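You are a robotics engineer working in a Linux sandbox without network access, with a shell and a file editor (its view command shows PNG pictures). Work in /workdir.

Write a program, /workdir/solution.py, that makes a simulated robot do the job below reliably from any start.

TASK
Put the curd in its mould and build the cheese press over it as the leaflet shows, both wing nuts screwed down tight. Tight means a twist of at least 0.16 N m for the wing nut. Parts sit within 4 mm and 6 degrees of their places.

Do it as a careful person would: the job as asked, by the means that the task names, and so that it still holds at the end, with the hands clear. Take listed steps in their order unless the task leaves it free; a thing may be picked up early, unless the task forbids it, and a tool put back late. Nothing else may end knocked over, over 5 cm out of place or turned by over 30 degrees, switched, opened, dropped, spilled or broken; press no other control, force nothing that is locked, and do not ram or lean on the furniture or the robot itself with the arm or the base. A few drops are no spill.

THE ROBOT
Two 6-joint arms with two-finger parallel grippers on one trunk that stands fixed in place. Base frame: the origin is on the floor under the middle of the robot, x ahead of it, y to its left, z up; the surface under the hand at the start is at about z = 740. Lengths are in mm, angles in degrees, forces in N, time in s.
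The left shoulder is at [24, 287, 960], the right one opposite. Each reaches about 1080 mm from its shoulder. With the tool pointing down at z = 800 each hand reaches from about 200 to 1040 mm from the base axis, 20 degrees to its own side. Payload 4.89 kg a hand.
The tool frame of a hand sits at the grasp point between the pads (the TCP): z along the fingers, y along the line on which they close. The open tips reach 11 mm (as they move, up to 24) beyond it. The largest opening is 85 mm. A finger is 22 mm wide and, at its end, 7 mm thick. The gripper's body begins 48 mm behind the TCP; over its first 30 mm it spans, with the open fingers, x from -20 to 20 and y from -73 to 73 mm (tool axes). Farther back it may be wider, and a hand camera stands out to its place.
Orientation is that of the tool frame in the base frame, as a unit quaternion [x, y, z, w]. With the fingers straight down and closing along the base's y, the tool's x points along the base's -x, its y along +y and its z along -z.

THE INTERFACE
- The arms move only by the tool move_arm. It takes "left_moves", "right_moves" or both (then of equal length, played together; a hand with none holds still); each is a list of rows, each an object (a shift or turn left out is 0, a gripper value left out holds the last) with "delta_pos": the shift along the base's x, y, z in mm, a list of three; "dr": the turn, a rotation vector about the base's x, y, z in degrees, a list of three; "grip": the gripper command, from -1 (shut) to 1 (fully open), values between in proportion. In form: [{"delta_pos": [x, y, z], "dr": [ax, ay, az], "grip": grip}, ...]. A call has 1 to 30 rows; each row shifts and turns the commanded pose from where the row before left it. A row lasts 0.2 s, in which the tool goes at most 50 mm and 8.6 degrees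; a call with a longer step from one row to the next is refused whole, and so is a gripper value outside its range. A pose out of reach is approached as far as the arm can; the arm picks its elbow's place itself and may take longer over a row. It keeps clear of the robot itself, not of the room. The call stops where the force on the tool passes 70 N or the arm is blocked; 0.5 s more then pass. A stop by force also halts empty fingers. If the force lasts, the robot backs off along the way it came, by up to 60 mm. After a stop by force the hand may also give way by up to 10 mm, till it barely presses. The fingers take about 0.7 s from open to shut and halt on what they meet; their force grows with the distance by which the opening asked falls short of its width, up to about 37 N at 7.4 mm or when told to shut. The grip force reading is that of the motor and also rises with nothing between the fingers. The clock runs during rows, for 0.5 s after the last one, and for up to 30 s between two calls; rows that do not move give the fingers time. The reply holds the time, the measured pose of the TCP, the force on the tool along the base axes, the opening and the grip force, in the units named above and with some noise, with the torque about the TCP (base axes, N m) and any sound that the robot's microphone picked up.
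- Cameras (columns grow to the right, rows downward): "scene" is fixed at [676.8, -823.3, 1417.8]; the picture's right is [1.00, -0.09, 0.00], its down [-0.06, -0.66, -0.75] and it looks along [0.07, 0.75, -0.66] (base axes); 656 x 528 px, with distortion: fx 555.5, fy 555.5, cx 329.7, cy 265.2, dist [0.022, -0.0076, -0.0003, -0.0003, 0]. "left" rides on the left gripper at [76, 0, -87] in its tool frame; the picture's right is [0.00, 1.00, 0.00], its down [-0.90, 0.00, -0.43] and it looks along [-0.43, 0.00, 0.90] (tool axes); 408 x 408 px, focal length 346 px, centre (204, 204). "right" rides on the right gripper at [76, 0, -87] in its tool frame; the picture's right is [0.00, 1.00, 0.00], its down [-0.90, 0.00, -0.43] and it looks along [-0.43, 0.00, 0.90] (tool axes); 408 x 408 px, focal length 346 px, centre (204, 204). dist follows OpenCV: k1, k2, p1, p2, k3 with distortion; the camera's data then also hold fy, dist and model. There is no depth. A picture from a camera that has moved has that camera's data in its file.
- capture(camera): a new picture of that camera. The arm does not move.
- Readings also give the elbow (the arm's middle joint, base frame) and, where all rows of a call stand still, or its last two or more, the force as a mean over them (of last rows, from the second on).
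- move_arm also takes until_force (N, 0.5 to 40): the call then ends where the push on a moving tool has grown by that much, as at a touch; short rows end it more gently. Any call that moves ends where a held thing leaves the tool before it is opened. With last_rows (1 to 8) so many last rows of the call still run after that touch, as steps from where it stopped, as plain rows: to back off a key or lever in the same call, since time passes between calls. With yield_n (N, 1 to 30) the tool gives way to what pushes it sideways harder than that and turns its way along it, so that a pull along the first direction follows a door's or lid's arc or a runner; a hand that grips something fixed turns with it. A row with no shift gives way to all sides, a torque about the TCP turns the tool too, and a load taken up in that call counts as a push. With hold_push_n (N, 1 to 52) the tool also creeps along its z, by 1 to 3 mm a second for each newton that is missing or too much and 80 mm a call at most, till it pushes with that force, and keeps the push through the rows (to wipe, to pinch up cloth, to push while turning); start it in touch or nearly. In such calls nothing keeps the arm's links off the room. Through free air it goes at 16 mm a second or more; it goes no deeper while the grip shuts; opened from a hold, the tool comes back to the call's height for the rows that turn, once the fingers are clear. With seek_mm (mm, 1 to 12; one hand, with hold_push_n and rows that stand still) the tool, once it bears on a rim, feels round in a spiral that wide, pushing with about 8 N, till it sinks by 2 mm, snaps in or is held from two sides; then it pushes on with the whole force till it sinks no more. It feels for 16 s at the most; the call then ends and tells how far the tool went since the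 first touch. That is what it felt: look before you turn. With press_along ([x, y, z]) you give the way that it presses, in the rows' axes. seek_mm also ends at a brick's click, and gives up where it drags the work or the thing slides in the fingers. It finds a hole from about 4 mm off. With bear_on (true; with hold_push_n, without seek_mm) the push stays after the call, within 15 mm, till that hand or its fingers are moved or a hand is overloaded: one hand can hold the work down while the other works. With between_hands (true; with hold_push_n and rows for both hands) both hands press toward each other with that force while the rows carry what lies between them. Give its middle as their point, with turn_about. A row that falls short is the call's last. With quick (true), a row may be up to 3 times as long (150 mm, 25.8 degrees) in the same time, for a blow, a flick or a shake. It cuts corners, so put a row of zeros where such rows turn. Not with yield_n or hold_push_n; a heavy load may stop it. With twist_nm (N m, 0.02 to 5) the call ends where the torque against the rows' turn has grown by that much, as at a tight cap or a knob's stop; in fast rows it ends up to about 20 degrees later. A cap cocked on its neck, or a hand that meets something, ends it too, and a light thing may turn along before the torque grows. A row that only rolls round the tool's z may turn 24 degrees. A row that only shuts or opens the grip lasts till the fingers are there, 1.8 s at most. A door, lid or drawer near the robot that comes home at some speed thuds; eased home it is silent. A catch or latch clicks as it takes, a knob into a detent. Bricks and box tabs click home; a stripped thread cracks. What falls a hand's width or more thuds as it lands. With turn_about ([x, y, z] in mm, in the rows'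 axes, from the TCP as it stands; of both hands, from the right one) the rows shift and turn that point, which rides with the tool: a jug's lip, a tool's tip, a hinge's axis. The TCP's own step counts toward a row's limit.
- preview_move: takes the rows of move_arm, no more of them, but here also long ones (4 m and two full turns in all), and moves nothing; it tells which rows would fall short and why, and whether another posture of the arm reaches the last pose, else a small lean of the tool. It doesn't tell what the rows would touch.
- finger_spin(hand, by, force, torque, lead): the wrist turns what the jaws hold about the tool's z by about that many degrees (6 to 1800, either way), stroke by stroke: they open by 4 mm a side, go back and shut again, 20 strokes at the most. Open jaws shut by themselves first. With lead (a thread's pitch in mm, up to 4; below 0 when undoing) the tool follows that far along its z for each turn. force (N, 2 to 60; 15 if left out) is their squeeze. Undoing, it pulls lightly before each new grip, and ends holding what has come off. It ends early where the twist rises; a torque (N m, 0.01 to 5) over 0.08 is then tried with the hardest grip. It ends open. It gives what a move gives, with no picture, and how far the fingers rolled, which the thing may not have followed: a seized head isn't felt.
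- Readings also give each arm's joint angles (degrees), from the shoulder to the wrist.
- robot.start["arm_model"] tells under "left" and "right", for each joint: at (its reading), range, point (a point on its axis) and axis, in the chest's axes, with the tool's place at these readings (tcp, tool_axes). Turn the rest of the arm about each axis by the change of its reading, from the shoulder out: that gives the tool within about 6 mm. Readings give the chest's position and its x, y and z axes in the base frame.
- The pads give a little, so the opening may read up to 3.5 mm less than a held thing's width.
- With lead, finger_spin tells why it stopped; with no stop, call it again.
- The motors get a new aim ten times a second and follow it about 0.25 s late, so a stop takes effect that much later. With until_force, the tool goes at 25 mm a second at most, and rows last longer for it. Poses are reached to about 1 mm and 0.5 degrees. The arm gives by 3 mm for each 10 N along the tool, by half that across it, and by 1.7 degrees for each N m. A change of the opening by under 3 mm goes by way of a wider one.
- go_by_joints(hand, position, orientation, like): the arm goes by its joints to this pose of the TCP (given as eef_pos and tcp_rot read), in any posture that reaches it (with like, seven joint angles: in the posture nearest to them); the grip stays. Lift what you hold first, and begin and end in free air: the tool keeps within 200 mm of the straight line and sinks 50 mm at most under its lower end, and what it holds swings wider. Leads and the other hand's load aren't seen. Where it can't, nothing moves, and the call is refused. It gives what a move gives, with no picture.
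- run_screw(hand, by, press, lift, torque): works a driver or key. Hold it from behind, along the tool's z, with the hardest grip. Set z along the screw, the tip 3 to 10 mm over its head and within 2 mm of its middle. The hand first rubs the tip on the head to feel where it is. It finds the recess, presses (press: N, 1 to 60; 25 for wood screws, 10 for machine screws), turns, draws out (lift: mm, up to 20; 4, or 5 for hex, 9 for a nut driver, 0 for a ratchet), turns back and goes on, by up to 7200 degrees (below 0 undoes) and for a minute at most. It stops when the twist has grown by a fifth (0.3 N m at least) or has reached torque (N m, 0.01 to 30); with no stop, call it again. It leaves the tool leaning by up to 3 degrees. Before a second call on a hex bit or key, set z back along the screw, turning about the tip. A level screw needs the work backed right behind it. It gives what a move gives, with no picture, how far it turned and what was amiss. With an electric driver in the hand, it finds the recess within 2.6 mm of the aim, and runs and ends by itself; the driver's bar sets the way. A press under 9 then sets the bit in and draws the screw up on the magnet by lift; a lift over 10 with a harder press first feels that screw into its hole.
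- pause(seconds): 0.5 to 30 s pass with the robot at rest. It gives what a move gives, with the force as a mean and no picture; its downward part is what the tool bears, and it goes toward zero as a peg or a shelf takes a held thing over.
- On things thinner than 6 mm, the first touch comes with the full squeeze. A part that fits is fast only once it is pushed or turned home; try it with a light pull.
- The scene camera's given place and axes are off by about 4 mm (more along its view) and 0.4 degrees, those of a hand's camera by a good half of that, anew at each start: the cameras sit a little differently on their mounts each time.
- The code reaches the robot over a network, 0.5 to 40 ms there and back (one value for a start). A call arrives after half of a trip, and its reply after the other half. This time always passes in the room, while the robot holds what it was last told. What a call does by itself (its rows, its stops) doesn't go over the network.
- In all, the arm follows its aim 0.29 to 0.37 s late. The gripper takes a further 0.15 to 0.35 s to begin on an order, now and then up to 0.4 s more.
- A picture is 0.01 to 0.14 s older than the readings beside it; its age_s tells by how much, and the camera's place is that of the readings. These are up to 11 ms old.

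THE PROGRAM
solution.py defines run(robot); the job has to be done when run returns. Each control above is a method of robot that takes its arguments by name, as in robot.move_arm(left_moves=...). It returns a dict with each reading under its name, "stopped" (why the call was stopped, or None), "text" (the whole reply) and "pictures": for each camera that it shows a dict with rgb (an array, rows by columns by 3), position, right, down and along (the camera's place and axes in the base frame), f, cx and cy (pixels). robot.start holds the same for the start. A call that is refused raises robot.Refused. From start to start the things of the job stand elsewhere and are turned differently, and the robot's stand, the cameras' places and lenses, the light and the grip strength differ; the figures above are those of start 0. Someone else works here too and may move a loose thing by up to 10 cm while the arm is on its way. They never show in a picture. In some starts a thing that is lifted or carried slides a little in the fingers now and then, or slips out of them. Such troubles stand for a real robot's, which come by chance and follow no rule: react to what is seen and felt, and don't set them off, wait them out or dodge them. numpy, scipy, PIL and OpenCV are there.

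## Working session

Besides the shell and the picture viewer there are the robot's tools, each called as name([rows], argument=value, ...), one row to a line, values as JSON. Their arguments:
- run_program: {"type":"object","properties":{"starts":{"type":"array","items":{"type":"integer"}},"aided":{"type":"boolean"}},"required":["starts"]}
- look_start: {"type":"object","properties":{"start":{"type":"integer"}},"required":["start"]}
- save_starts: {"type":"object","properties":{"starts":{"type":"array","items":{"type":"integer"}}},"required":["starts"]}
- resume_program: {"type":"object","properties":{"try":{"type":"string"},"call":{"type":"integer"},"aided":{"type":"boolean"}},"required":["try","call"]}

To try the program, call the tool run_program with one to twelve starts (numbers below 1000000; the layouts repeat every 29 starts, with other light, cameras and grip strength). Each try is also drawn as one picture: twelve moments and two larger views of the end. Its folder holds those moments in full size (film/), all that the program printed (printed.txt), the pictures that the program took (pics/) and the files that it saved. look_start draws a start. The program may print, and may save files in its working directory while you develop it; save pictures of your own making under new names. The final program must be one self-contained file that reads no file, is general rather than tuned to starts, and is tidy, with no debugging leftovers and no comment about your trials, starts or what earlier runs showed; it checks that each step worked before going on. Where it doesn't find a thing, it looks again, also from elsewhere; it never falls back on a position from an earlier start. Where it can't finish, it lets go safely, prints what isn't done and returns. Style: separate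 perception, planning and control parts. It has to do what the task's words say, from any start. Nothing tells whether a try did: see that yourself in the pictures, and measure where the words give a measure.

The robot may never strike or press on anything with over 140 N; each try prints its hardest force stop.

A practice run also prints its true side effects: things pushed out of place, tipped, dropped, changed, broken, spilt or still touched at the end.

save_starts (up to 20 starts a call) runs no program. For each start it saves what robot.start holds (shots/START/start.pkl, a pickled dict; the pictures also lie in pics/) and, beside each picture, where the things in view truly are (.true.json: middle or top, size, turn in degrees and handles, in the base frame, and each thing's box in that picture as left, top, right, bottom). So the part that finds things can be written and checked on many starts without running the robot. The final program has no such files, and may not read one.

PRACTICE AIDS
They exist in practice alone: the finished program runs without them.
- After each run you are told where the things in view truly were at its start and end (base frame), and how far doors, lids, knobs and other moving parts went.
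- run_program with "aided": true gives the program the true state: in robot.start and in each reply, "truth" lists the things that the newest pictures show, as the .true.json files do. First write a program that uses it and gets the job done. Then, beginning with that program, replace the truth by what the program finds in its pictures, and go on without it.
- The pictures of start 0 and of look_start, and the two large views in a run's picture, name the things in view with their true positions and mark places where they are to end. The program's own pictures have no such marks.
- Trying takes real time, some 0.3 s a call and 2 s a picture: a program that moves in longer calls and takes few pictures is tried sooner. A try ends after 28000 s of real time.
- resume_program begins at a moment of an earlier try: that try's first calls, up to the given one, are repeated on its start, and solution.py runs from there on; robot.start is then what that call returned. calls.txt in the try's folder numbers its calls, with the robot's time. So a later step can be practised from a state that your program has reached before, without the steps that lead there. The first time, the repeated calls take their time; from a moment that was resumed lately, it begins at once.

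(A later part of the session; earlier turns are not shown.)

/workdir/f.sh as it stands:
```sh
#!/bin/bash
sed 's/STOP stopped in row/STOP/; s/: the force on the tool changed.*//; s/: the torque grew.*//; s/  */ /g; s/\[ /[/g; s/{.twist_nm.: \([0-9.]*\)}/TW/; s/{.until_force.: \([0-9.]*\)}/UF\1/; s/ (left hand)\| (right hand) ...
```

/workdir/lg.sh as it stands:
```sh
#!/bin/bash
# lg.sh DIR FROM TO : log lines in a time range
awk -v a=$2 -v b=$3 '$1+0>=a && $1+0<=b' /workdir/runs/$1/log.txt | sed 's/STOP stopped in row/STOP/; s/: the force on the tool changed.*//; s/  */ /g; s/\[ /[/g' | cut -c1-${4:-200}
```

run_program(starts=[0,1,6,7,10,11,13,16,18,19,21,23], aided=true)

```text
start 0: the program ran to its end; ended at 1396 s after 814 calls; force stops 0; side effects: none; picture: runs/018_start0/film.png
truly, at the start (base frame, mm): press base middle [734.0, -45.0, 850.0], turned -90.0 degrees; whey pan middle [733.0, 191.0, 751.0], turned -78.0 degrees; cheese mould middle [639.0, 335.0, 777.0], turned 143.0 degrees; wrapped curd middle [621.0, 91.0, 767.0], turned 179.0 degrees; follower disc middle [888.0, 278.0, 756.0], turned 134.0 degrees; blue pusher middle [838.0, 365.0, 758.0], turned -139.0 degrees; press bar middle [865.0, -318.0, 748.0], turned -104.0 degrees; press spring middle [895.0, -57.0, 754.0], turned -61.0 degrees; thick washer middle [657.0, -363.0, 760.0], turned -67.0 degrees; press bar middle [915.0, -162.0, 748.0], turned -174.0 degrees; press spring middle [632.0, -182.0, 754.0], turned 28.0 degrees; thick washer middle [705.0, -342.0, 760.0], turned -67.0 degrees; wing nut middle [595.0, -344.0, 751.0], turned 7.0 degrees; wing nut middle [770.0, -456.0, 747.0], turned 16.0 degrees; peg board middle [681.0, -353.0, 752.0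], turned -67.0 degrees; curd saucer middle [870.0, 160.0, 748.0], turned -90.0 degrees
truly, at the end (base frame, mm): press base middle [732.0, -44.0, 850.0], turned -89.0 degrees; whey pan middle [733.0, -44.0, 785.0], turned -115.0 degrees; cheese mould middle [731.0, -44.0, 815.0], turned 115.0 degrees; wrapped curd middle [731.0, -44.0, 809.0], turned 167.0 degrees; follower disc middle [732.0, -45.0, 852.0], turned 107.0 degrees; blue pusher middle [733.0, -45.0, 866.0], turned -166.0 degrees; press bar middle [732.0, -43.0, 936.0], turned -90.0 degrees; thick washer middle [733.0, -122.0, 946.0], turned -51.0 degrees; press bar middle [733.0, -43.0, 892.0], turned -90.0 degrees; press spring middle [732.0, -121.0, 914.0], turned 33.0 degrees; thick washer middle [731.0, 34.0, 946.0], turned -25.0 degrees; wing nut middle [733.0, -122.0, 961.0], turned 168.0 degrees; wing nut middle [731.0, 34.0, 961.0], turned 139.0 degrees; peg board middle [681.0, -353.0, 752.0], turned -67.0 degrees
The bar is no longer where it was.
A wing nut holds against 0.22 N m.
A wing nut holds against 0.26 N m.
A wing nut holds against 0.23 N m.
The press is built and tight.

start 1: the program ran to its end; ended at 1409 s after 818 calls; force stops 0; side effects: none; picture: runs/018_start1/film.png
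truly, at the start (base frame, mm): press base middle [725.0, 108.0, 850.0], turned 85.0 degrees; whey pan middle [655.0, 286.0, 751.0], turned -89.0 degrees; cheese mould middle [676.0, 398.0, 777.0], turned -73.0 degrees; wrapped curd middle [965.0, 360.0, 767.0], turned 46.0 degrees; follower disc middle [797.0, 434.0, 756.0], turned -152.0 degrees; blue pusher middle [783.0, 557.0, 758.0], turned 42.0 degrees; press bar middle [976.0, -212.0, 748.0], turned 100.0 degrees; press spring middle [910.0, -239.0, 754.0], turned 174.0 degrees; thick washer middle [649.0, -152.0, 760.0], turned -73.0 degrees; press bar middle [688.0, -321.0, 748.0], turned -17.0 degrees; press spring middle [897.0, 21.0, 754.0], turned -137.0 degrees; thick washer middle [698.0, -136.0, 760.0], turned -73.0 degrees; wing nut middle [874.0, -159.0, 751.0], turned -147.0 degrees; wing nut middle [654.0, -191.0, 761.0], turned -150.0 degrees; peg board middle [673.0, -144.0, 752.0], turned -73.0 degrees
truly, at the end (base frame, mm): press base middle [727.0, 109.0, 850.0], turned 85.0 degrees; whey pan middle [727.0, 110.0, 785.0], turned -80.0 degrees; cheese mould middle [725.0, 109.0, 815.0], turned -118.0 degrees; follower disc middle [724.0, 110.0, 852.0], turned -178.0 degrees; blue pusher middle [724.0, 110.0, 866.0], turned -18.0 degrees; press bar middle [727.0, 108.0, 936.0], turned -94.0 degrees; thick washer middle [733.0, 187.0, 946.0], turned -52.0 degrees; press bar middle [726.0, 109.0, 892.0], turned 85.0 degrees; thick washer middle [720.0, 31.0, 946.0], turned -56.0 degrees; wing nut middle [720.0, 32.0, 961.0], turned -4.0 degrees; wing nut middle [733.0, 187.0, 961.0], turned -33.0 degrees
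The pan has slipped from the fingers.
The press gives way to the twist.
A wing nut holds against 0.25 N m.
A wing nut holds against 0.22 N m.
A wing nut holds against 0.22 N m.
A wing nut holds against 0.26 N m.
The press is built and tight.

start 6: the program ran to its end; ended at 1757 s after 1085 calls; force stops 0; side effects: none; picture: runs/018_start6/film.png
truly, at the start (base frame, mm): press base middle [811.0, -53.0, 850.0], turned -119.0 degrees; whey pan middle [733.0, 431.0, 751.0], turned -30.0 degrees; cheese mould middle [631.0, 119.0, 777.0], turned 129.0 degrees; wrapped curd middle [637.0, -148.0, 767.0], turned -85.0 degrees; follower disc middle [734.0, 199.0, 756.0], turned 162.0 degrees; blue pusher middle [857.0, 388.0, 758.0], turned 158.0 degrees; press bar middle [880.0, -323.0, 748.0], turned 124.0 degrees; press spring middle [676.0, 32.0, 754.0], turned 85.0 degrees; thick washer middle [701.0, -307.0, 760.0], turned -88.0 degrees; press bar middle [763.0, -507.0, 748.0], turned 32.0 degrees; press spring middle [646.0, -242.0, 754.0], turned -14.0 degrees; thick washer middle [753.0, -305.0, 760.0], turned -88.0 degrees; wing nut middle [880.0, -342.0, 767.0], turned 83.0 degrees; wing nut middle [945.0, -365.0, 751.0], turned 144.0 degrees; peg board middle [727.0, -306.0, 752.0], turned -88.0 degrees
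truly, at the end (base frame, mm): press base middle [747.0, -27.0, 850.0], turned -148.0 degrees; whey pan middle [748.0, -27.0, 785.0], turned -59.0 degrees; cheese mould middle [746.0, -28.0, 815.0], turned 114.0 degrees; follower disc middle [746.0, -28.0, 852.0], turned 140.0 degrees; blue pusher middle [745.0, -28.0, 866.0], turned 119.0 degrees; press bar middle [747.0, -27.0, 936.0], turned -148.0 degrees; thick washer middle [681.0, -69.0, 946.0], turned -55.0 degrees; press bar middle [747.0, -27.0, 892.0], turned 32.0 degrees; thick washer middle [813.0, 14.0, 946.0], turned -54.0 degrees; wing nut middle [813.0, 14.0, 961.0], turned -40.0 degrees; wing nut middle [681.0, -68.0, 961.0], turned -12.0 degrees
A wing nut holds against 0.23 N m.
A wing nut holds against 0.26 N m.
A wing nut holds against 0.22 N m.
A wing nut holds against 0.29 N m.
The press is built and tight.

start 7: the program ran to its end; ended at 1577 s after 983 calls; force stops 0; side effects: none; picture: runs/018_start7/film.png
truly, at the start (base frame, mm): press base middle [813.0, -10.0, 850.0], turned 15.0 degrees; whey pan middle [561.0, 151.0, 751.0], turned -45.0 degrees; cheese mould middle [654.0, 286.0, 777.0], turned 74.0 degrees; wrapped curd middle [774.0, 327.0, 767.0], turned -75.0 degrees; follower disc middle [598.0, 422.0, 756.0], turned 6.0 degrees; blue pusher middle [883.0, 320.0, 758.0], turned 35.0 degrees; press bar middle [785.0, -270.0, 748.0], turned -90.0 degrees; press spring middle [629.0, 38.0, 754.0], turned -52.0 degrees; thick washer middle [660.0, -307.0, 760.0], turned -98.0 degrees; press bar middle [903.0, -289.0, 748.0], turned -133.0 degrees; press spring middle [584.0, -147.0, 754.0], turned -170.0 degrees; thick washer middle [711.0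, -315.0, 760.0], turned -98.0 degrees; wing nut middle [710.0, -407.0, 761.0], turned 63.0 degrees; wing nut middle [965.0, -189.0, 751.0], turned -153.0 degrees; curd saucer middle [820.0, 210.0, 748.0], turned -90.0 degrees; peg board middle [685.0, -311.0, 752.0], turned -98.0 degrees
truly, at the end (base frame, mm): press base middle [739.0, -34.0, 850.0], turned 10.0 degrees; whey pan middle [738.0, -33.0, 785.0], turned -56.0 degrees; cheese mould middle [737.0, -33.0, 815.0], turned 50.0 degrees; follower disc middle [737.0, -33.0, 852.0], turned -42.0 degrees; blue pusher middle [737.0, -33.0, 866.0], turned 4.0 degrees; press bar middle [739.0, -35.0, 936.0], turned -170.0 degrees; thick washer middle [662.0, -48.0, 946.0], turned -96.0 degrees; press bar middle [739.0, -34.0, 892.0], turned -170.0 degrees; thick washer middle [816.0, -21.0, 946.0], turned -102.0 degrees; wing nut middle [662.0, -48.0, 961.0], turned 175.0 degrees; wing nut middle [816.0, -21.0, 961.0], turned -8.0 degrees; peg board middle [685.0, -311.0, 752.0], turned -98.0 degrees
The base is no longer where it was.
A wing nut holds against 0.25 N m.
A wing nut holds against 0.25 N m.
A wing nut holds against 0.25 N m.
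A wing nut holds against 0.26 N m.
The press is built and tight.

start 10: the program ran to its end; ended at 1641 s after 1021 calls; force stops 0; side effects: none; picture: runs/018_start10/film.png
truly, at the start (base frame, mm): press base middle [789.0, 51.0, 850.0], turned -89.0 degrees; whey pan middle [606.0, 137.0, 751.0], turned -25.0 degrees; cheese mould middle [712.0, 278.0, 777.0], turned -162.0 degrees; wrapped curd middle [931.0, 121.0, 767.0], turned 132.0 degrees; follower disc middle [1020.0, 410.0, 756.0], turned 50.0 degrees; blue pusher middle [1028.0, 257.0, 758.0], turned -133.0 degrees; press bar middle [837.0, -207.0, 748.0], turned -90.0 degrees; press spring middle [809.0, -83.0, 754.0], turned -101.0 degrees; thick washer middle [680.0, -198.0, 760.0], turned -103.0 degrees; press bar middle [916.0, -110.0, 748.0], turned -74.0 degrees; press spring middle [935.0, -300.0, 754.0], turned -7.0 degrees; thick washer middle [731.0, -209.0, 760.0], turned -103.0 degrees; wing nut middle [893.0, -213.0, 751.0], turned 47.0 degrees; wing nut middle [937.0, -42.0, 751.0], turned -48.0 degrees; peg board middle [705.0, -203.0, 752.0], turned -103.0 degrees; curd saucer middle [870.0, 260.0, 748.0], turned -90.0 degrees
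truly, at the end (base frame, mm): press base middle [790.0, 55.0, 850.0], turned -90.0 degrees; whey pan middle [791.0, 55.0, 785.0], turned -69.0 degrees; cheese mould middle [791.0, 54.0, 815.0], turned 169.0 degrees; wrapped curd middle [791.0, 55.0, 809.0], turned 154.0 degrees; follower disc middle [791.0, 55.0, 852.0], turned 25.0 degrees; blue pusher middle [791.0, 54.0, 866.0], turned -148.0 degrees; press bar middle [790.0, 55.0, 892.0], turned 90.0 degrees; press spring middle [790.0, 133.0, 914.0], turned -146.0 degrees; thick washer middle [790.0, -23.0, 946.0], turned -105.0 degrees; press bar middle [790.0, 55.0, 936.0], turned 90.0 degrees; thick washer middle [790.0, 133.0, 946.0], turned -84.0 degrees; wing nut middle [790.0, -23.0, 961.0], turned 170.0 degrees; wing nut middle [790.0, 133.0, 961.0], turned 133.0 degrees
The press gives way to the twist.
A wing nut holds against 0.51 N m.
A wing nut holds against 0.55 N m.
A wing nut holds against 0.21 N m.
A wing nut holds against 0.57 N m.
The press is built and tight.

start 11: the program ran to its end; ended at 1313 s after 813 calls; force stops 0; side effects: none; picture: runs/018_start11/film.png
truly, at the start (base frame, mm): press base middle [728.0, -65.0, 850.0], turned -52.0 degrees; whey pan middle [525.0, 99.0, 751.0], turned -150.0 degrees; cheese mould middle [807.0, 289.0, 777.0], turned 33.0 degrees; wrapped curd middle [669.0, 229.0, 767.0], turned 8.0 degrees; follower disc middle [619.0, 350.0, 756.0], turned 127.0 degrees; blue pusher middle [514.0, 217.0, 758.0], turned -110.0 degrees; press bar middle [800.0, -345.0, 748.0], turned -101.0 degrees; press spring middle [604.0, -467.0, 754.0], turned 86.0 degrees; thick washer middle [657.0, -311.0, 760.0], turned -96.0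 degrees; press bar middle [520.0, -339.0, 748.0], turned -83.0 degrees; press spring middle [568.0, -446.0, 754.0], turned 164.0 degrees; thick washer middle [708.0, -316.0, 760.0], turned -96.0 degrees; wing nut middle [489.0, -331.0, 754.0], turned -174.0 degrees; wing nut middle [546.0, -182.0, 751.0], turned -40.0 degrees; peg board middle [682.0, -314.0, 752.0], turned -96.0 degrees; curd saucer middle [770.0, 160.0, 748.0], turned -90.0 degrees
truly, at the end (base frame, mm): press base middle [726.0, -65.0, 850.0], turned -52.0 degrees; whey pan middle [727.0, -64.0, 785.0], turned -133.0 degrees; cheese mould middle [726.0, -64.0, 815.0], turned 11.0 degrees; follower disc middle [725.0, -64.0, 852.0], turned 92.0 degrees; blue pusher middle [726.0, -64.0, 866.0], turned -124.0 degrees; press bar middle [727.0, -65.0, 892.0], turned 128.0 degrees; press spring middle [678.0, -4.0, 914.0], turned 123.0 degrees; thick washer middle [775.0, -127.0, 946.0], turned -117.0 degrees; press bar middle [727.0, -65.0, 936.0], turned -52.0 degrees; press spring middle [775.0, -126.0, 914.0], turned -168.0 degrees; thick washer middle [678.0, -4.0, 946.0], turned -108.0 degrees; wing nut middle [775.0, -126.0, 961.0], turned -17.0 degrees; wing nut middle [678.0, -4.0, 961.0], turned 165.0 degrees; peg board middle [682.0, -314.0, 752.0], turned -96.0 degrees
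A wing nut holds against 0.23 N m.
The press gives way to the twist.
The press gives way to the twist.
A wing nut holds against 0.22 N m.
The press is built and tight.

start 13: the program ran to its end; ended at 1873 s after 1086 calls; force stops 0; side effects: none; picture: runs/018_start13/film.png
truly, at the start (base frame, mm): press base middle [814.0, 90.0, 850.0], turned 97.0 degrees; whey pan middle [665.0, 174.0, 751.0], turned -174.0 degrees; cheese mould middle [706.0, 298.0, 777.0], turned 102.0 degrees; wrapped curd middle [812.0, 257.0, 767.0], turned -110.0 degrees; follower disc middle [685.0, 403.0, 756.0], turned 34.0 degrees; blue pusher middle [720.0, 517.0, 758.0], turned 15.0 degrees; press bar middle [884.0, -177.0, 748.0], turned -86.0 degrees; press spring middle [1015.0, 97.0, 754.0], turned -71.0 degrees; thick washer middle [747.0, -206.0, 760.0], turned -97.0 degrees; press bar middle [958.0, -223.0, 748.0], turned 93.0 degrees; press spring middle [870.0, -116.0, 770.0], turned -160.0 degrees; thick washer middle [799.0, -213.0, 760.0], turned -97.0 degrees; wing nut middle [953.0, -73.0, 751.0], turned -163.0 degrees; wing nut middle [669.0, -285.0, 751.0], turned -14.0 degrees; peg board middle [773.0, -209.0, 752.0], turned -97.0 degrees
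truly, at the end (base frame, mm): press base middle [810.0, 96.0, 850.0], turned 94.0 degrees; whey pan middle [811.0, 96.0, 785.0], turned -164.0 degrees; cheese mould middle [809.0, 97.0, 815.0], turned 81.0 degrees; follower disc middle [808.0, 97.0, 852.0], turned 5.0 degrees; blue pusher middle [807.0, 97.0, 866.0], turned -32.0 degrees; press bar middle [809.0, 96.0, 936.0], turned -86.0 degrees; thick washer middle [804.0, 174.0, 946.0], turned -11.0 degrees; press bar middle [811.0, 95.0, 892.0], turned 94.0 degrees; press spring middle [815.0, 18.0, 914.0], turned -154.0 degrees; thick washer middle [815.0, 18.0, 946.0], turned -31.0 degrees; wing nut middle [804.0, 173.0, 961.0], turned -28.0 degrees; wing nut middle [816.0, 18.0, 961.0], turned 136.0 degrees
The spring is no longer where it was.
A wing nut holds against 0.28 N m.
A wing nut holds against 0.23 N m.
A wing nut holds against 0.23 N m.
The press is built and tight.

start 16: the program ran to its end; ended at 1815 s after 1042 calls; force stops 0; side effects: none; picture: runs/018_start16/film.png
truly, at the start (base frame, mm): press base middle [861.0, 46.0, 850.0], turned 170.0 degrees; whey pan middle [653.0, 35.0, 751.0], turned 43.0 degrees; cheese mould middle [665.0, 402.0, 777.0], turned -135.0 degrees; wrapped curd middle [799.0, 368.0, 767.0], turned 142.0 degrees; follower disc middle [731.0, 194.0, 756.0], turned -13.0 degrees; blue pusher middle [896.0, 470.0, 758.0], turned 97.0 degrees; press bar middle [654.0, -414.0, 748.0], turned 105.0 degrees; press spring middle [790.0, -402.0, 754.0], turned -52.0 degrees; thick washer middle [743.0, -214.0, 760.0], turned -93.0 degrees; press bar middle [940.0, -296.0, 748.0], turned 112.0 degrees; press spring middle [697.0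, -16.0, 754.0], turned -33.0 degrees; thick washer middle [795.0, -217.0, 760.0], turned -93.0 degrees; wing nut middle [956.0, -167.0, 751.0], turned -9.0 degrees; wing nut middle [632.0, -303.0, 748.0], turned -166.0 degrees; peg board middle [769.0, -216.0, 752.0], turned -93.0 degrees; curd saucer middle [870.0, 210.0, 748.0], turned -90.0 degrees
truly, at the end (base frame, mm): press base middle [761.0, 71.0, 850.0], turned 170.0 degrees; whey pan middle [761.0, 72.0, 785.0], turned 54.0 degrees; cheese mould middle [761.0, 72.0, 815.0], turned 171.0 degrees; follower disc middle [761.0, 71.0, 852.0], turned -48.0 degrees; blue pusher middle [761.0, 71.0, 866.0], turned 45.0 degrees; press bar middle [762.0, 72.0, 936.0], turned 171.0 degrees; press spring middle [685.0, 84.0, 914.0], turned -1.0 degrees; thick washer middle [839.0, 59.0, 946.0], turned -152.0 degrees; press bar middle [762.0, 72.0, 892.0], turned 171.0 degrees; press spring middle [838.0, 58.0, 914.0], turned -113.0 degrees; thick washer middle [684.0, 84.0, 946.0], turned -45.0 degrees; wing nut middle [838.0, 58.0, 961.0], turned 147.0 degrees; wing nut middle [684.0, 84.0, 961.0], turned 0.0 degrees
The wing nut did not sit right in the fingers.
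The washer has slipped from the fingers.
The press gives way to the twist.
A wing nut holds against 0.21 N m.
The press gives way to the twist.
A wing nut holds against 0.60 N m.
The press is built and tight.

start 18: the program ran to its end; ended at 1711 s after 960 calls; force stops 0; side effects: none; picture: runs/018_start18/film.png
truly, at the start (base frame, mm): press base middle [810.0, 14.0, 850.0], turned -99.0 degrees; whey pan middle [717.0, 260.0, 751.0], turned -164.0 degrees; cheese mould middle [893.0, 388.0, 777.0], turned 160.0 degrees; wrapped curd middle [655.0, -90.0, 767.0], turned 174.0 degrees; follower disc middle [960.0, 84.0, 756.0], turned -73.0 degrees; blue pusher middle [706.0, 467.0, 758.0], turned 105.0 degrees; press bar middle [833.0, -256.0, 748.0], turned -88.0 degrees; press spring middle [770.0, -353.0, 754.0], turned -20.0 degrees; thick washer middle [691.0, -273.0, 760.0], turned -97.0 degrees; press bar middle [1030.0, -264.0, 748.0], turned -152.0 degrees; press spring middle [997.0, 8.0, 754.0], turned 38.0 degrees; thick washer middle [742.0, -279.0, 760.0], turned -97.0 degrees; wing nut middle [683.0, -143.0, 747.0], turned -172.0 degrees; wing nut middle [615.0, -318.0, 751.0], turned -103.0 degrees; peg board middle [717.0, -276.0, 752.0], turned -97.0 degrees; curd saucer middle [870.0, 210.0, 748.0], turned -90.0 degrees
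truly, at the end (base frame, mm): press base middle [810.0, 14.0, 850.0], turned -99.0 degrees; whey pan middle [811.0, 14.0, 785.0], turned -149.0 degrees; cheese mould middle [810.0, 14.0, 815.0], turned 107.0 degrees; follower disc middle [809.0, 15.0, 852.0], turned -54.0 degrees; blue pusher middle [810.0, 15.0, 866.0], turned 44.0 degrees; press bar middle [810.0, 14.0, 892.0], turned 81.0 degrees; press spring middle [798.0, -63.0, 914.0], turned -3.0 degrees; thick washer middle [798.0, -64.0, 946.0], turned -36.0 degrees; press bar middle [811.0, 14.0, 936.0], turned -99.0 degrees; thick washer middle [823.0, 90.0, 946.0], turned -29.0 degrees; wing nut middle [823.0, 91.0, 961.0], turned -52.0 degrees; wing nut middle [798.0, -63.0, 961.0], turned -13.0 degrees
The spring is not between the fingers.
A wing nut holds against 0.22 N m.
A wing nut holds against 0.23 N m.
A wing nut holds against 0.27 N m.
The press is built and tight.

start 19: the program ran to its end; ended at 1922 s after 1089 calls; force stops 0; side effects: none; picture: runs/018_start19/film.png
truly, at the start (base frame, mm): press base middle [647.0, 31.0, 850.0], turned 13.0 degrees; whey pan middle [796.0, 472.0, 751.0], turned 93.0 degrees; cheese mould middle [619.0, 266.0, 777.0], turned 4.0 degrees; wrapped curd middle [762.0, 191.0, 767.0], turned -147.0 degrees; follower disc middle [674.0, 511.0, 756.0], turned 16.0 degrees; blue pusher middle [537.0, 329.0, 758.0], turned -3.0 degrees; press bar middle [518.0, -201.0, 748.0], turned -102.0 degrees; press spring middle [794.0, -92.0, 754.0], turned 144.0 degrees; thick washer middle [612.0, -180.0, 760.0], turned -89.0 degrees; press bar middle [821.0, -214.0, 748.0], turned 166.0 degrees; press spring middle [712.0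, -109.0, 748.0], turned 93.0 degrees; thick washer middle [664.0, -178.0, 760.0], turned -89.0 degrees; wing nut middle [723.0, -160.0, 748.0], turned -175.0 degrees; wing nut middle [563.0, -217.0, 747.0], turned 20.0 degrees; curd saucer middle [770.0, 310.0, 748.0], turned -90.0 degrees; peg board middle [638.0, -179.0, 752.0], turned -89.0 degrees
truly, at the end (base frame, mm): press base middle [647.0, 32.0, 850.0], turned 13.0 degrees; whey pan middle [647.0, 33.0, 785.0], turned 65.0 degrees; cheese mould middle [648.0, 32.0, 815.0], turned -18.0 degrees; follower disc middle [648.0, 31.0, 852.0], turned -38.0 degrees; blue pusher middle [648.0, 31.0, 866.0], turned -35.0 degrees; press bar middle [647.0, 32.0, 892.0], turned 13.0 degrees; press spring middle [571.0, 14.0, 914.0], turned 168.0 degrees; press bar middle [646.0, 33.0, 936.0], turned -167.0 degrees; press spring middle [723.0, 50.0, 914.0], turned -174.0 degrees; thick washer middle [723.0, 50.0, 946.0], turned -22.0 degrees; wing nut middle [723.0, 50.0, 961.0], turned -37.0 degrees
The wing nut did not sit right in the fingers.
The wing nut is no longer where it was.
A wing nut holds against 0.26 N m.
A wing nut holds against 0.28 N m.
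A wing nut holds against 0.23 N m.
A wing nut holds against 0.24 N m.
The press is built and tight.

start 21: the program ran to its end; ended at 1671 s after 1052 calls; force stops 0; side effects: none; picture: runs/018_start21/film.png
truly, at the start (base frame, mm): press base middle [660.0, 137.0, 850.0], turned -20.0 degrees; whey pan middle [647.0, 325.0, 751.0], turned 116.0 degrees; cheese mould middle [824.0, 484.0, 777.0], turned 149.0 degrees; wrapped curd middle [876.0, 173.0, 767.0], turned 107.0 degrees; follower disc middle [789.0, 608.0, 756.0], turned 71.0 degrees; blue pusher middle [636.0, 540.0, 758.0], turned 36.0 degrees; press bar middle [789.0, -107.0, 748.0], turned -90.0 degrees; press spring middle [612.0, -1.0, 754.0], turned 72.0 degrees; thick washer middle [635.0, -146.0, 760.0], turned -92.0 degrees; press bar middle [904.0, 4.0, 748.0], turned -92.0 degrees; press spring middle [708.0, -222.0, 764.0], turned 73.0 degrees; thick washer middle [687.0, -148.0, 760.0], turned -92.0 degrees; wing nut middle [564.0, -196.0, 751.0], turned -120.0 degrees; wing nut middle [644.0, -36.0, 754.0], turned 94.0 degrees; peg board middle [661.0, -147.0, 752.0], turned -92.0 degrees; curd saucer middle [820.0, 360.0, 748.0], turned -90.0 degrees
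truly, at the end (base frame, mm): press base middle [659.0, 137.0, 850.0], turned -20.0 degrees; whey pan middle [659.0, 138.0, 785.0], turned 101.0 degrees; cheese mould middle [659.0, 136.0, 815.0], turned 138.0 degrees; follower disc middle [659.0, 135.0, 852.0], turned 64.0 degrees; blue pusher middle [658.0, 135.0, 866.0], turned 25.0 degrees; press bar middle [659.0, 137.0, 892.0], turned 160.0 degrees; thick washer middle [586.0, 162.0, 946.0], turned -105.0 degrees; press bar middle [659.0, 137.0, 936.0], turned -19.0 degrees; thick washer middle [733.0, 110.0, 946.0], turned -105.0 degrees; wing nut middle [733.0, 111.0, 961.0], turned -2.0 degrees; wing nut middle [586.0, 163.0, 961.0], turned -161.0 degrees
A wing nut holds against 0.25 N m.
The press gives way to the twist.
The press gives way to the twist.
The press gives way to the twist.
The press gives way to the twist.
The press gives way to the twist.
A wing nut holds against 0.20 N m.
The press is built and tight.

start 23: the program ran to its end; ended at 1335 s after 840 calls; force stops 0; side effects: none; picture: runs/018_start23/film.png
truly, at the start (base frame, mm): press base middle [747.0, 25.0, 850.0], turned -17.0 degrees; whey pan middle [646.0, 210.0, 751.0], turned -74.0 degrees; cheese mould middle [591.0, 369.0, 777.0], turned -154.0 degrees; wrapped curd middle [894.0, 270.0, 767.0], turned 9.0 degrees; follower disc middle [958.0, 376.0, 756.0], turned 148.0 degrees; blue pusher middle [717.0, 321.0, 758.0], turned -105.0 degrees; press bar middle [558.0, -235.0, 748.0], turned -82.0 degrees; press spring middle [862.0, -210.0, 754.0], turned 61.0 degrees; thick washer middle [651.0, -314.0, 760.0], turned -99.0 degrees; press bar middle [921.0, -223.0, 748.0], turned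 89.0 degrees; press spring middle [580.0, -103.0, 754.0], turned -110.0 degrees; thick washer middle [702.0, -322.0, 760.0], turned -99.0 degrees; wing nut middle [769.0, -175.0, 751.0], turned 152.0 degrees; wing nut middle [787.0, -375.0, 751.0], turned -60.0 degrees; peg board middle [677.0, -318.0, 752.0], turned -99.0 degrees; curd saucer middle [820.0, 210.0, 748.0], turned -90.0 degrees
truly, at the end (base frame, mm): press base middle [737.0, 25.0, 850.0], turned -17.0 degrees; whey pan middle [738.0, 25.0, 785.0], turned -77.0 degrees; cheese mould middle [737.0, 26.0, 815.0], turned 162.0 degrees; follower disc middle [737.0, 26.0, 852.0], turned 98.0 degrees; blue pusher middle [737.0, 27.0, 866.0], turned -158.0 degrees; press bar middle [737.0, 26.0, 892.0], turned -17.0 degrees; press spring middle [663.0, 48.0, 914.0], turned 98.0 degrees; thick washer middle [812.0, 2.0, 946.0], turned -23.0 degrees; press bar middle [738.0, 26.0, 936.0], turned -17.0 degrees; press spring middle [812.0, 2.0, 914.0], turned -103.0 degrees; thick washer middle [664.0, 49.0, 946.0], turned -19.0 degrees; wing nut middle [812.0, 2.0, 961.0], turned 3.0 degrees; wing nut middle [663.0, 49.0, 961.0], turned -180.0 degrees; peg board middle [677.0, -318.0, 752.0], turned -99.0 degrees
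The mould is no longer where it was.
The bar has slipped from the fingers.
The bar has slipped from the fingers.
A wing nut holds against 0.24 N m.
A wing nut holds against 0.23 N m.
A wing nut holds against 0.22 N m.
The press is built and tight.
```

```bash
cd /workdir; python3 tmp/sum.py 018 | cut -c1-520
```

```text
start0 1396s SiSiSiSi | pan pi | moul p | curd p | foll p | push p | bar pk | spri p | spri pk | bar <556 bar is no longer where it was> Si | bar p | wash p | wash pk | nut p | nut Di | nut Di | nut p T <1232 0.22 N m> <1347 0.26 N m> <1388 0.23 N m> <1396 press is built and tight>
start1 1409s SiSiSiiSi | pan p <249 pan has slipped from the fingers> Si | pan p | moul p | curd p | foll p | push p | bar p | spri p | spri Di | spri p | bar Di | bar pk | wash p | wash pk | nut p | nut Di | nut p T <1197 press gives way to the twist> T <1232 0.25 N m> <1332 0.22 N m> <1376 0.22 N m> <1401 0.26 N m> <1409 press is built and tight>
start10 1641s SiSiSiSi | pan pi | moul p | curd Di | curd p | foll Di | foll p | push Di | push p | bar p | spri p | spri Di | spri p | bar p | wash p | wash Di | wash p | nut p | nut Di | nut p T <1317 press gives way to the twist> T <1444 0.51 N m> <1555 0.55 N m> <1612 0.21 N m> <1632 0.57 N m> <1641 press is built and tight>
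start11 1313s SiSiSiSi | pan p | moul p | curd p | foll p | push p | bar p | spri p | spri p | nut Di | bar p | wash pk | wash pk | nut p | nut p T <1104 0.23 N m> <1174 press gives way to the twist> T <1246 press gives way to the twist> T <1304 0.22 N m> <1313 press is built and tight>
start13 1873s SiSiSiSi base base pan Di base | pan p | moul p | curd p | foll p | push p | bar Di | bar p | spri Di | spri p | spri <768 spring is no longer where it was> Si | spri Di | spri p | bar Di | bar p | wash Di | wash pk | wash Di | wash pk | nut Di | nut p | nut Di | nut p T <1775 0.28 N m> <1836 0.23 N m> <1864 0.23 N m> <1873 press is built and tight>
start16 1815s SiSiSiSi pan Di base base | pan p | moul p | curd p | foll p | push p | bar pk | spri p | spri p | nut <673 wing nut did not sit right in the fingers> Sii | bar p | wash D <802 washer has slipped from the fingers> SiiiWi | wash pk | wash pk | nut Di | nut p | nut Di | nut p T <1602 press gives way to the twist> T <1674 0.21 N m> <1739 press gives way to the twist> T <1808 0.60 N m> <1815 press is built and tight>
start18 1711s SiSiSiSi | pan p | moul p | curd p | foll Di | foll p | push p | bar p | spri p | spri <588 spring is not between the fingers> Siii | spri Di | spri p | bar Di | bar p | wash pk | wash Di | wash pk | nut p | nut Di | nut p T <1596 0.22 N m> <1666 0.23 N m> <1702 0.27 N m> <1711 press is built and tight>
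start19 1922s SiSiSiSi | pan pi | moul p | curd p | foll p | push p | bar ppk | spri p | spri Di | spri p | nut Di | bar p | wash p | wash pk | nut <812 wing nut did not sit right in the fingers> Si | nut Di | nut Di | nut <980 wing nut is no longer where it was> SiiiWi | nut Di | nut p | nut Di | nut p T <1691 0.26 N m> <1818 0.28 N m> <1882 0.23 N m> <1914 0.24 N m> <1922 press is built and tight>
start21 1671s SiSiSiSi | pan pi | moul p | curd p | foll p | push p | bar pk | spri pk | spri pk | bar Di | bar p | wash pk | wash p | nut p | nut Di | nut p T <1299 0.25 N m> <1371 press gives way to the twist> T <1429 press gives way to the twist> T <1488 press gives way to the twist> T <1549 press gives way to the twist> T <1608 press gives way to the twist> T <1664 0.20 N m> <1671 press is built and tight>
start23 1335s SiSiSiSi base | pan p | moul <273 mould is no longer where it was> Si | moul p | curd p | foll p | push p | bar pp | spri p | spri p | bar p <602 bar has slipped from the fingers> Si | bar p <662 bar has slipped from the fingers> Si | bar p | wash p | wash p | nut p | nut p T <1232 0.24 N m> <1290 0.23 N m> <1327 0.22 N m> <1335 press is built and tight>
start6 1757s SiSiSiSi base base base base spri Di base base | pan p | moul p | curd p | foll p | push p | bar p | spri pk | spri Di | spri p | nut Di | bar pk | wash pk | wash pk | nut p | nut Di | nut p T <1540 0.23 N m> <1666 0.26 N m> <1721 0.22 N m> <1748 0.29 N m> <1757 press is built and tight>
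start7 1577s SiSiSiSi base | pan p <266 base is no longer where it was> Di | pan p | moul p | curd p | foll pp | push p | bar p | spri pk | spri p | bar p | wash ppk | wash pk | nut p | nut Di | nut pp T <1240 0.25 N m> <1364 0.25 N m> <1526 0.25 N m> <1569 0.26 N m> <1577 press is built and tight>
```

```bash
cd /workdir && t=$(grep -m1 'gives way' runs/018_start21/log.txt | awk '{print int($1)}'); ./lg.sh 018_start21 $((t-62)) $((t+75)) | ./f.sh 130 | grep -v 'w5[34]\.' | head -60
```

```text
1316.5 c713 l n1 d[0. 0. 0.] -> [586.2 162.9 974.4] F[-2.1 0.9 0.1] M[-0.01, 0.07, -0.05] w16.1 g33.9 
1316.5 c713 > screw wing nut 
1321.2 c714 l n30 d[0. 0. -0.4] a117.4 TW -> [586.4 163.6 974.3] F[1. -0.5 -0.2] M[0.07, 0.04, -0.13] w16.1 g34.9 STOP 20
1321.2 c714 > bear_on 
1325.2 c718 l n1 d[0. 0. 0.] a2.5 -> [586.3 163.6 974.3] F[0.4 0.2 1. ] M[0.07, 0.04, 0.06] w16.1 g34.7 
1329.2 c722 l n1 d[0. 0. 0.] a2.5 -> [586.3 163.5 974.2] F[-1. -0.7 -0.3] M[0.0, 0.02, 0.06] w15.5 g34.6 
1333.1 c726 l n1 d[0. 0. 0.] a2.5 -> [586.5 163.7 974.2] F[0.7 -0.5 0.3] M[0.05, -0.02, 0.02] w15.5 g34.3 
1337.0 c730 l n1 d[0. 0. 0.] a2.5 -> [586.3 163.5 974.2] F[-0.1 0. 0. ] M[0.04, 0.03, 0.01] w15.5 g35.0 
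1340.8 c734 l n1 d[0. 0. 0.] a2.5 -> [586.2 163.5 974.2] F[0.1 0.3 0.3] M[0.03, -0.01, 0.0] w15.1 g35.1 
1344.7 c738 l n1 d[0. 0. 0.] a2.5 -> [586.2 163.5 974.1] F[-0.9 -0.5 -0.3] M[-0.01, 0.0, -0.01] w15.1 g35.1 
1348.6 c742 l n1 d[0. 0. 0.] a2.5 -> [586.2 163.5 974.2] F[-1.1 -0.7 -0.4] M[0.01, -0.01, 0.11] w15.0 g34.3 
1352.5 c746 l n1 d[0. 0. 0.] a2.5 -> [586.2 163.5 974.1] F[0.3 0.1 0.1] M[-0.04, -0.01, 0.08] w15.0 g34.8 
1356.3 c750 l n1 d[0. 0. 0.] a2.5 -> [586.3 163.6 974. ] F[0.5 -0.2 0.9] M[-0.02, 0.03, 0.14] w15.0 g34.4 
1360.2 c754 l n1 d[0. 0. 0.] a2.5 -> [586.2 163.7 974.1] F[0. -0.4 -0.1] M[0.03, -0.01, 0.18] w15.0 g34.4 
1364.1 c758 l n1 d[0. 0. 0.] a2.5 -> [586.3 163.6 974.1] F[0. -0.6 0.2] M[0.04, 0.02, 0.21] w15.0 g34.8 
1368.0 c762 l n1 d[0. 0. 0.] a1.2 -> [586.3 163.6 974. ] F[0.3 -0.4 -0.2] M[0.01, 0.01, 0.21] w15.0 g34.2 
1370.7 c764 ## The press gives way to the twist.
1370.7 c764 > tighten
1370.7 c764 > take_nut wing nut
1373.9 c767 look v098 [587.3 162.5 1019.2] F[-0.6 -0.4 0.2] M[-0.01, 0.03, 0.01]
1373.9 c767 refit base q0.66 [659.4 136.9 850. ] z740.0 tilt0.0 yaw160.4 | err[-0.6 -0.1 -0. ] foot740.0 tilt0 yaw-20.0
1379.1 c770 l n1 d[0. 0. 0.] -> [586.4 163.3 974.5] F[-1.1 1.2 0.1] M[0.07, 0.01, 0.0] w15.9 g34.1 
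1379.1 c770 > screw wing nut 
1380.0 c771 l n30 d[0. 0. -0.4] a117.4 TW -> [586.6 163.4 974.5] F[0.5 1.1 0.2] M[0.01, 0.02, -0.14] w15.9 g35.1 STOP 2
1380.0 c771 > bear_on 
1383.9 c775 l n1 d[0. 0. 0.] a2.5 -> [586.6 163.5 974.5] F[0.6 0.5 -0.3] M[0.05, -0.02, 0.18] w15.9 g34.9 
1387.7 c779 l n1 d[0. 0. 0.] a2.5 -> [586.7 163.4 974.4] F[0.5 -0.5 -0.5] M[0.0, -0.02, 0.17] w15.9 g34.7 
1391.6 c783 l n1 d[0. 0. 0.] a2.5 -> [586.7 163.3 974.4] F[0.6 -0.7 0. ] M[-0.01, 0.01, 0.12] w15.9 g34.9 
1395.5 c787 l n1 d[0. 0. 0.] a2.5 -> [586.7 163.3 974.4] F[-0.5 -0.3 0.2] M[0.0, 0.02, 0.03] w15.9 g34.8 
1399.4 c791 l n1 d[0. 0. 0.] a2.5 -> [586.8 163.3 974.4] F[-0.4 0.2 -0.2] M[-0.03, 0.01, 0.03] w15.6 g34.5 
1403.2 c795 l n1 d[0. 0. 0.] a2.5 -> [586.7 163.3 974.4] F[0.1 0.4 0.6] M[0.0, 0.0, 0.02] w15.6 g34.3 
1407.1 c799 l n1 d[0. 0. 0.] a2.5 -> [586.8 163.2 974.3] F[0.4 -0.6 0.2] M[0.01, 0.0, 0.01] w15.6 g35.2 
1411.0 c803 l n1 d[0. 0. 0.] a2.5 -> [586.7 163.3 974.3] F[-0.2 0.5 1.7] M[0.06, 0.0, -0.03] w15.1 g34.2 
1414.9 c807 l n1 d[0. 0. 0.] a2.5 -> [586.8 163.2 974.3] F[-0.5 -0.2 -0.4] M[-0.01, 0.0, 0.02] w15.1 g35.1 
1418.8 c811 l n1 d[0. 0. 0.] a2.5 -> [586.8 163.2 974.3] F[0.1 0.1 -0.2] M[0.0, -0.02, 0.12] w15.0 g35.2 
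1422.6 c815 l n1 d[0. 0. 0.] a2.5 -> [586.7 163.2 974.3] F[-0.1 -0.6 0.4] M[0.0, 0.02, 0.23] w15.0 g34.7 
1426.5 c819 l n1 d[0. 0. 0.] a1.2 -> [586.7 163.2 974.3] F[-1.3 -0.9 0.6] M[0.01, 0.02, 0.24] w15.0 g34.7 
1429.4 c821 ## The press gives way to the twist.
1429.4 c821 > tighten
1429.4 c821 > take_nut wing nut
1432.7 c824 look v099 [587.3 162.5 1019.4] F[-0.4 -1.3 -0.5] M[0.0, 0.05, -0.02]
1432.7 c824 refit base q0.58 [658.7 137.3 850. ] z740.0 tilt0.0 yaw160.5 | err[-1.3 0.3 -0. ] foot740.0 tilt0 yaw-20.0
1438.0 c827 l n1 d[0. 0. 0.] -> [586.3 163.1 974.8] F[-3.2 1.6 -0.5] M[0.04, 0.01, 0.05] w16.1 g35.0 
1438.0 c827 > screw wing nut 
1439.0 c828 l n30 d[0. 0. -0.4] a117.4 TW -> [586.6 163.2 974.8] F[0.3 1.3 -0.4] M[0.01, 0.02, -0.13] w16.1 g34.6 STOP 2
1439.0 c828 > bear_on 
1442.8 c832 l n1 d[0. 0. 0.] a2.5 -> [586.5 163.2 974.7] F[0.6 -1.1 0.7] M[0.01, -0.01, 0.2] w16.1 g34.8 
```

```bash
cd /workdir && ./lg.sh 018_start10 1262 1640 | ./f.sh 120 | grep -v 'w5[34]\.\|look v\|take_nut\|> tighten\|> screw\|> bear' | cut -d' ' -f1,3- | sed 's/d\[0. 0. [-0-9.]*\]//' | head -70
```

```text
1263.5 r n1  -> [790.5 -25.1 978.8] F[-1.3 0.6 -0.3] M[-0.03, 0.04, 0.01] w15.9 g36.8 
1268.0 r n30  a117.4 TW -> [790.8 -25.6 978.6] F[0.3 -0.9 -0.5] M[-0.12, -0.04, -0.16] w15.9 g36.9 STO
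1271.9 r n1  a2.5 -> [790.8 -25.6 978.6] F[-0.8 0.6 0.1] M[0.02, 0.03, 0.16] w15.9 g36.6 
1275.8 r n1  a1.2 -> [790.8 -25.6 978.6] F[0.6 -0.1 -0.2] M[0.03, -0.02, 0.13] w15.9 g36.4 
1279.6 r n1  a2.5 -> [790.8 -25.6 978.6] F[0.5 0.2 -0.6] M[-0.02, 0.02, 0.12] w15.9 g36.8 
1283.5 r n1  a2.5 -> [791.2 -25.6 978.6] F[-1.4 -2.3 -0.8] M[-0.06, 0.02, 0.06] w15.7 g37.0 
1287.3 r n1  a2.5 -> [791.4 -25.6 978.3] F[-0.1 -0.3 0.3] M[-0.01, -0.05, 0.04] w15.7 g37.6 
1291.2 r n1  a2.5 -> [791.1 -25.6 978.4] F[2.5 -2. -0.3] M[-0.03, 0.0, 0.01] w15.7 g36.9 
1295.0 r n1  a2.5 -> [790.9 -25.6 978.4] F[-0.3 -0.3 -0.2] M[-0.01, -0.02, -0.02] w15.1 g36.7 
1298.9 r n1  a2.5 -> [791. -25.7 978.3] F[0.7 -0.1 -0.6] M[0.02, 0.01, -0.01] w15.1 g37.1 
1302.8 r n1  a2.5 -> [790.9 -25.7 978.5] F[1.5 -1.7 0.2] M[0.02, 0.0, 0.08] w14.9 g36.5 
1306.6 r n1  a2.5 -> [790.7 -25.7 978.4] F[3. -1.9 1. ] M[-0.1, 0.0, 0.14] w14.9 g37.6 
1310.5 r n1  a2.5 -> [790.7 -25.6 978.4] F[-2.2 -2.4 0.4] M[0.0, 0.01, 0.19] w14.9 g36.8 
1314.3 r n1  a1.2 -> [790.7 -25.7 978.4] F[-0.2 -1.2 0.9] M[0.02, -0.04, 0.18] w14.9 g36.9 
1317.2 ## The press gives way to the twist.
1320.5 refit base q0.65 [788.5 51.5 850. ] z740.0 tilt0.0 yaw90.9 | err[-0.5 -0.5 -0. ] foot740.0 tilt0 yaw-89.0
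1330.2 r n1  -> [789.6 -25.8 977.9] F[-0.2 0.5 -0.8] M[0.01, -0.04, -0.01] w16.0 g36.6 
1331.0 r n30  a118.0 TW -> [789.7 -25.8 977.9] F[-1. 1.1 -0.1] M[0.0, 0.01, -0.13] w16.0 g36.7 STOP 2
1334.9 r n1  a2.5 -> [789.6 -25.8 977.9] F[0. -0.4 0.1] M[-0.01, -0.01, 0.14] w16.0 g36.6 
1338.8 r n1  a1.2 -> [789.6 -25.8 977.9] F[0.4 -0.2 0.1] M[0.01, -0.02, 0.15] w16.0 g37.0 
1342.6 r n1  a1.2 -> [789.6 -25.7 977.9] F[0.1 0.2 0. ] M[0.03, 0.0, 0.15] w16.0 g36.8 
1346.5 r n1  a1.2 -> [789.9 -25.7 978. ] F[-4. -0.7 -0.4] M[0.01, 0.06, 0.11] w16.0 g36.8 
1350.3 r n1  a2.5 -> [790. -25.7 977.9] F[0.2 -0.5 0.3] M[-0.03, 0.05, 0.13] w16.0 g36.9 
1354.2 r n1  a2.5 -> [790. -25.7 977.9] F[-0.5 -0.7 -0.4] M[-0.02, 0.0, 0.09] w15.5 g37.3 
1358.0 r n1  a2.5 -> [790. -25.7 977.9] F[0.1 -0.3 0.7] M[0.0, -0.01, 0.03] w15.5 g36.4 
1361.9 r n1  a2.5 -> [789.7 -25.7 977.9] F[1.3 1.8 -1. ] M[0.04, -0.07, 0.0] w15.5 g36.9 
1365.8 r n1  a2.5 -> [789.6 -25.6 977.9] F[0.7 0.5 -0.1] M[0.02, -0.02, -0.02] w15.1 g36.4 
1369.6 r n1  a2.5 -> [789.6 -25.5 977.9] F[-0.8 1.2 -0.2] M[0.05, 0.02, -0.03] w15.1 g37.0 
1373.5 r n1  a2.5 -> [789.6 -25.5 977.9] F[-0.5 -1. 0. ] M[0.03, 0.03, 0.02] w14.7 g36.9 
1377.3 r n1  a2.5 -> [789.6 -25.5 977.9] F[0.2 -0.2 -0.2] M[-0.02, 0.04, 0.14] w14.7 g36.5 
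1388.8 r n1  -> [789.8 -25.6 977.5] F[0.6 -2.3 0. ] M[-0.05, 0.03, 0.01] w16.0 g36.5 
1389.7 r n30  a117.4 TW -> [789.7 -25.6 977.5] F[0.2 -0.9 0. ] M[-0.01, 0.01, -0.14] w16.0 g36.8 STOP 
1393.5 r n1  a2.5 -> [789.7 -25.6 977.4] F[-0.2 0.2 0.4] M[0.01, 0.0, 0.14] w16.0 g36.8 
1397.4 r n1  a1.2 -> [789.7 -25.5 977.4] F[-0.3 -0.7 0.5] M[0.01, 0.0, 0.16] w16.0 g36.9 
1401.3 r n1  a1.2 -> [789.7 -25.5 977.4] F[0.6 0.3 1.6] M[0.04, 0.01, 0.11] w16.0 g36.7 
1405.1 r n1  a2.5 -> [789.7 -25.5 977.4] F[0.5 0.7 -0.9] M[0.01, -0.01, 0.12] w16.0 g36.5 
1409.0 r n1  a2.5 -> [789.7 -25.4 977.4] F[-0.5 0.7 -0.4] M[0.01, -0.01, 0.11] w16.0 g37.0 
1412.8 r n1  a2.5 -> [789.7 -25.4 977.4] F[-0.7 0. 0. ] M[-0.01, -0.02, 0.05] w15.9 g36.6 
1416.7 r n1  a2.5 -> [789.7 -25.3 977.4] F[0.9 -0.1 -0.4] M[-0.01, -0.01, 0.05] w15.9 g36.9 
1420.5 r n1  a2.5 -> [789.7 -25.3 977.4] F[0.1 0.8 0. ] M[0.0, 0.01, 0.0] w15.9 g36.2 
1424.4 r n1  a2.5 -> [789.6 -25.2 977.4] F[0.2 1.2 -0.2] M[0.0, -0.03, -0.02] w15.5 g37.1 
1428.3 r n1  a2.5 -> [789.6 -25.2 977.4] F[0.3 0.3 -0.1] M[-0.04, -0.02, 0.03] w15.5 g37.1 
1432.1 r n1  a2.5 -> [789.7 -25.1 977.4] F[0.8 -0.5 -0.3] M[0.01, 0.01, 0.14] w14.8 g36.8 
1436.0 r n1  a2.5 -> [789.8 -25.2 977.4] F[-1.9 2.2 -0.2] M[0.02, -0.02, 0.21] w14.8 g36.6 
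1437.7 r n30  a117.4 TW -> [790.1 -25.1 977.3] F[-0.1 -0.6 0.7] M[0.05, -0.03, 0.07] w14.8 g37.2 STOP 
1441.5 r n1  a2.5 -> [790.1 -25.2 977.3] F[-0.3 -0.8 0.6] M[0.07, 0.0, 0.57] w15.4 g36.9 
1444.5 ## A wing nut holds against 0.51 N m.
1459.2 refit base q0.91 [789.2 51.2 850. ] z740.0 tilt0.0 yaw90.9 | err[0.2 -0.8 -0. ] foot740.0 tilt0 yaw-89.0
1466.3 l n1  -> [787.6 128.7 979.3] F[-1.6 1.7 -0.3] M[0.05, 0.02, 0.0] w16.1 g36.7 
1473.0 l n30  a117.4 TW -> [789.4 130.8 980.4] F[-0.3 7. 0.2] M[0.21, -0.01, 0.06] w16.1 g36.2 
1476.9 l n16  a62.6 TW -> [789.6 129.8 980.9] F[2.6 5.6 -1. ] M[0.14, 0.05, 0.01] w16.1 g36.4 
1484.8 l n1  -> [788.3 129.7 978.9] F[-2.2 1.8 0.2] M[0.05, 0.0, 0.02] w16.0 g36.4 
1491.5 l n30  a117.4 TW -> [790.4 132. 979.6] F[1.9 6.9 1.1] M[0.17, -0.12, 0.04] w16.0 g37.0 
1495.3 l n16  a62.6 TW -> [790.4 132.1 979.4] F[2.6 6.7 -0.3] M[0.13, -0.08, 0.01] w16.0 g36.8 
1504.2 l n1  -> [788.7 131.4 977.9] F[-0.8 -0.4 -0.2] M[0.01, 0.02, 0.0] w16.1 g37.1 
1510.8 l n30  a117.4 TW -> [789.3 132.9 977.5] F[1.6 4.5 -0.2] M[0.01, 0.06, 0.01] w16.1 g36.4 
1514.7 l n16  a62.6 TW -> [789.6 132.9 977.3] F[2.2 4.1 0.8] M[0.06, -0.12, 0.04] w16.1 g36.8 
1522.3 l n1  -> [788.8 132. 978.1] F[0.6 0.1 -0.1] M[-0.02, -0.03, 0.0] w16.0 g36.9 
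1529.0 l n30  a117.4 TW -> [788.8 132.6 977.6] F[0.4 3.9 1.7] M[0.11, 0.09, 0.05] w16.0 g37.0 
1532.9 l n16  a62.6 TW -> [789.1 132.4 977.3] F[1.7 1.6 0. ] M[0.03, -0.06, 0.05] w16.0 g37.3 
1540.7 refit base q0.81 [788.6 54. 850. ] z740.0 tilt0.0 yaw90.7 | err[-1.4 -0. -0. ] foot740.0 tilt0 yaw-89.0
1547.6 l n1  -> [789.5 -23. 977.9] F[0.5 0.6 -0.9] M[0.01, -0.01, 0.12] w14.5 g36.5 
1548.4 l n30  a118.9 TW -> [789.5 -23.1 977.9] F[-0.4 0.6 0.5] M[0.01, -0.02, 0.1] w15.5 g36.8 STOP 2
1552.2 l n1  a2.5 -> [789.6 -23.1 977.9] F[0.4 -1. -0.5] M[0.05, -0.02, 0.58] w15.1 g36.8 
1555.2 ## A wing nut holds against 0.55 N m.
1563.0 refit base q0.88 [789.2 53.9 850. ] z740.0 tilt0.0 yaw90.5 | err[-0.8 -0.1 -0. ] foot740.0 tilt0 yaw-89.0
1571.0 l n1  -> [788. 131.2 977.5] F[-2.6 2.2 -0.3] M[0.04, 0.05, 0.02] w15.9 g36.6 
1577.9 l n30  a117.4 TW -> [790. 132.2 977.2] F[0.1 1.1 0.9] M[-0.02, 0.04, -0.14] w14.8 g36.8 STOP 30
1581.8 l n1  a2.5 -> [790. 132.3 977.2] F[-0.7 0.3 -1.1] M[-0.01, 0.04, 0.15] w14.8 g37.1 
1585.7 l n1  a2.5 -> [790. 132.2 977.2] F[0.7 0.3 -0.1] M[-0.01, 0.04, 0.19] w14.8 g36.9 
```

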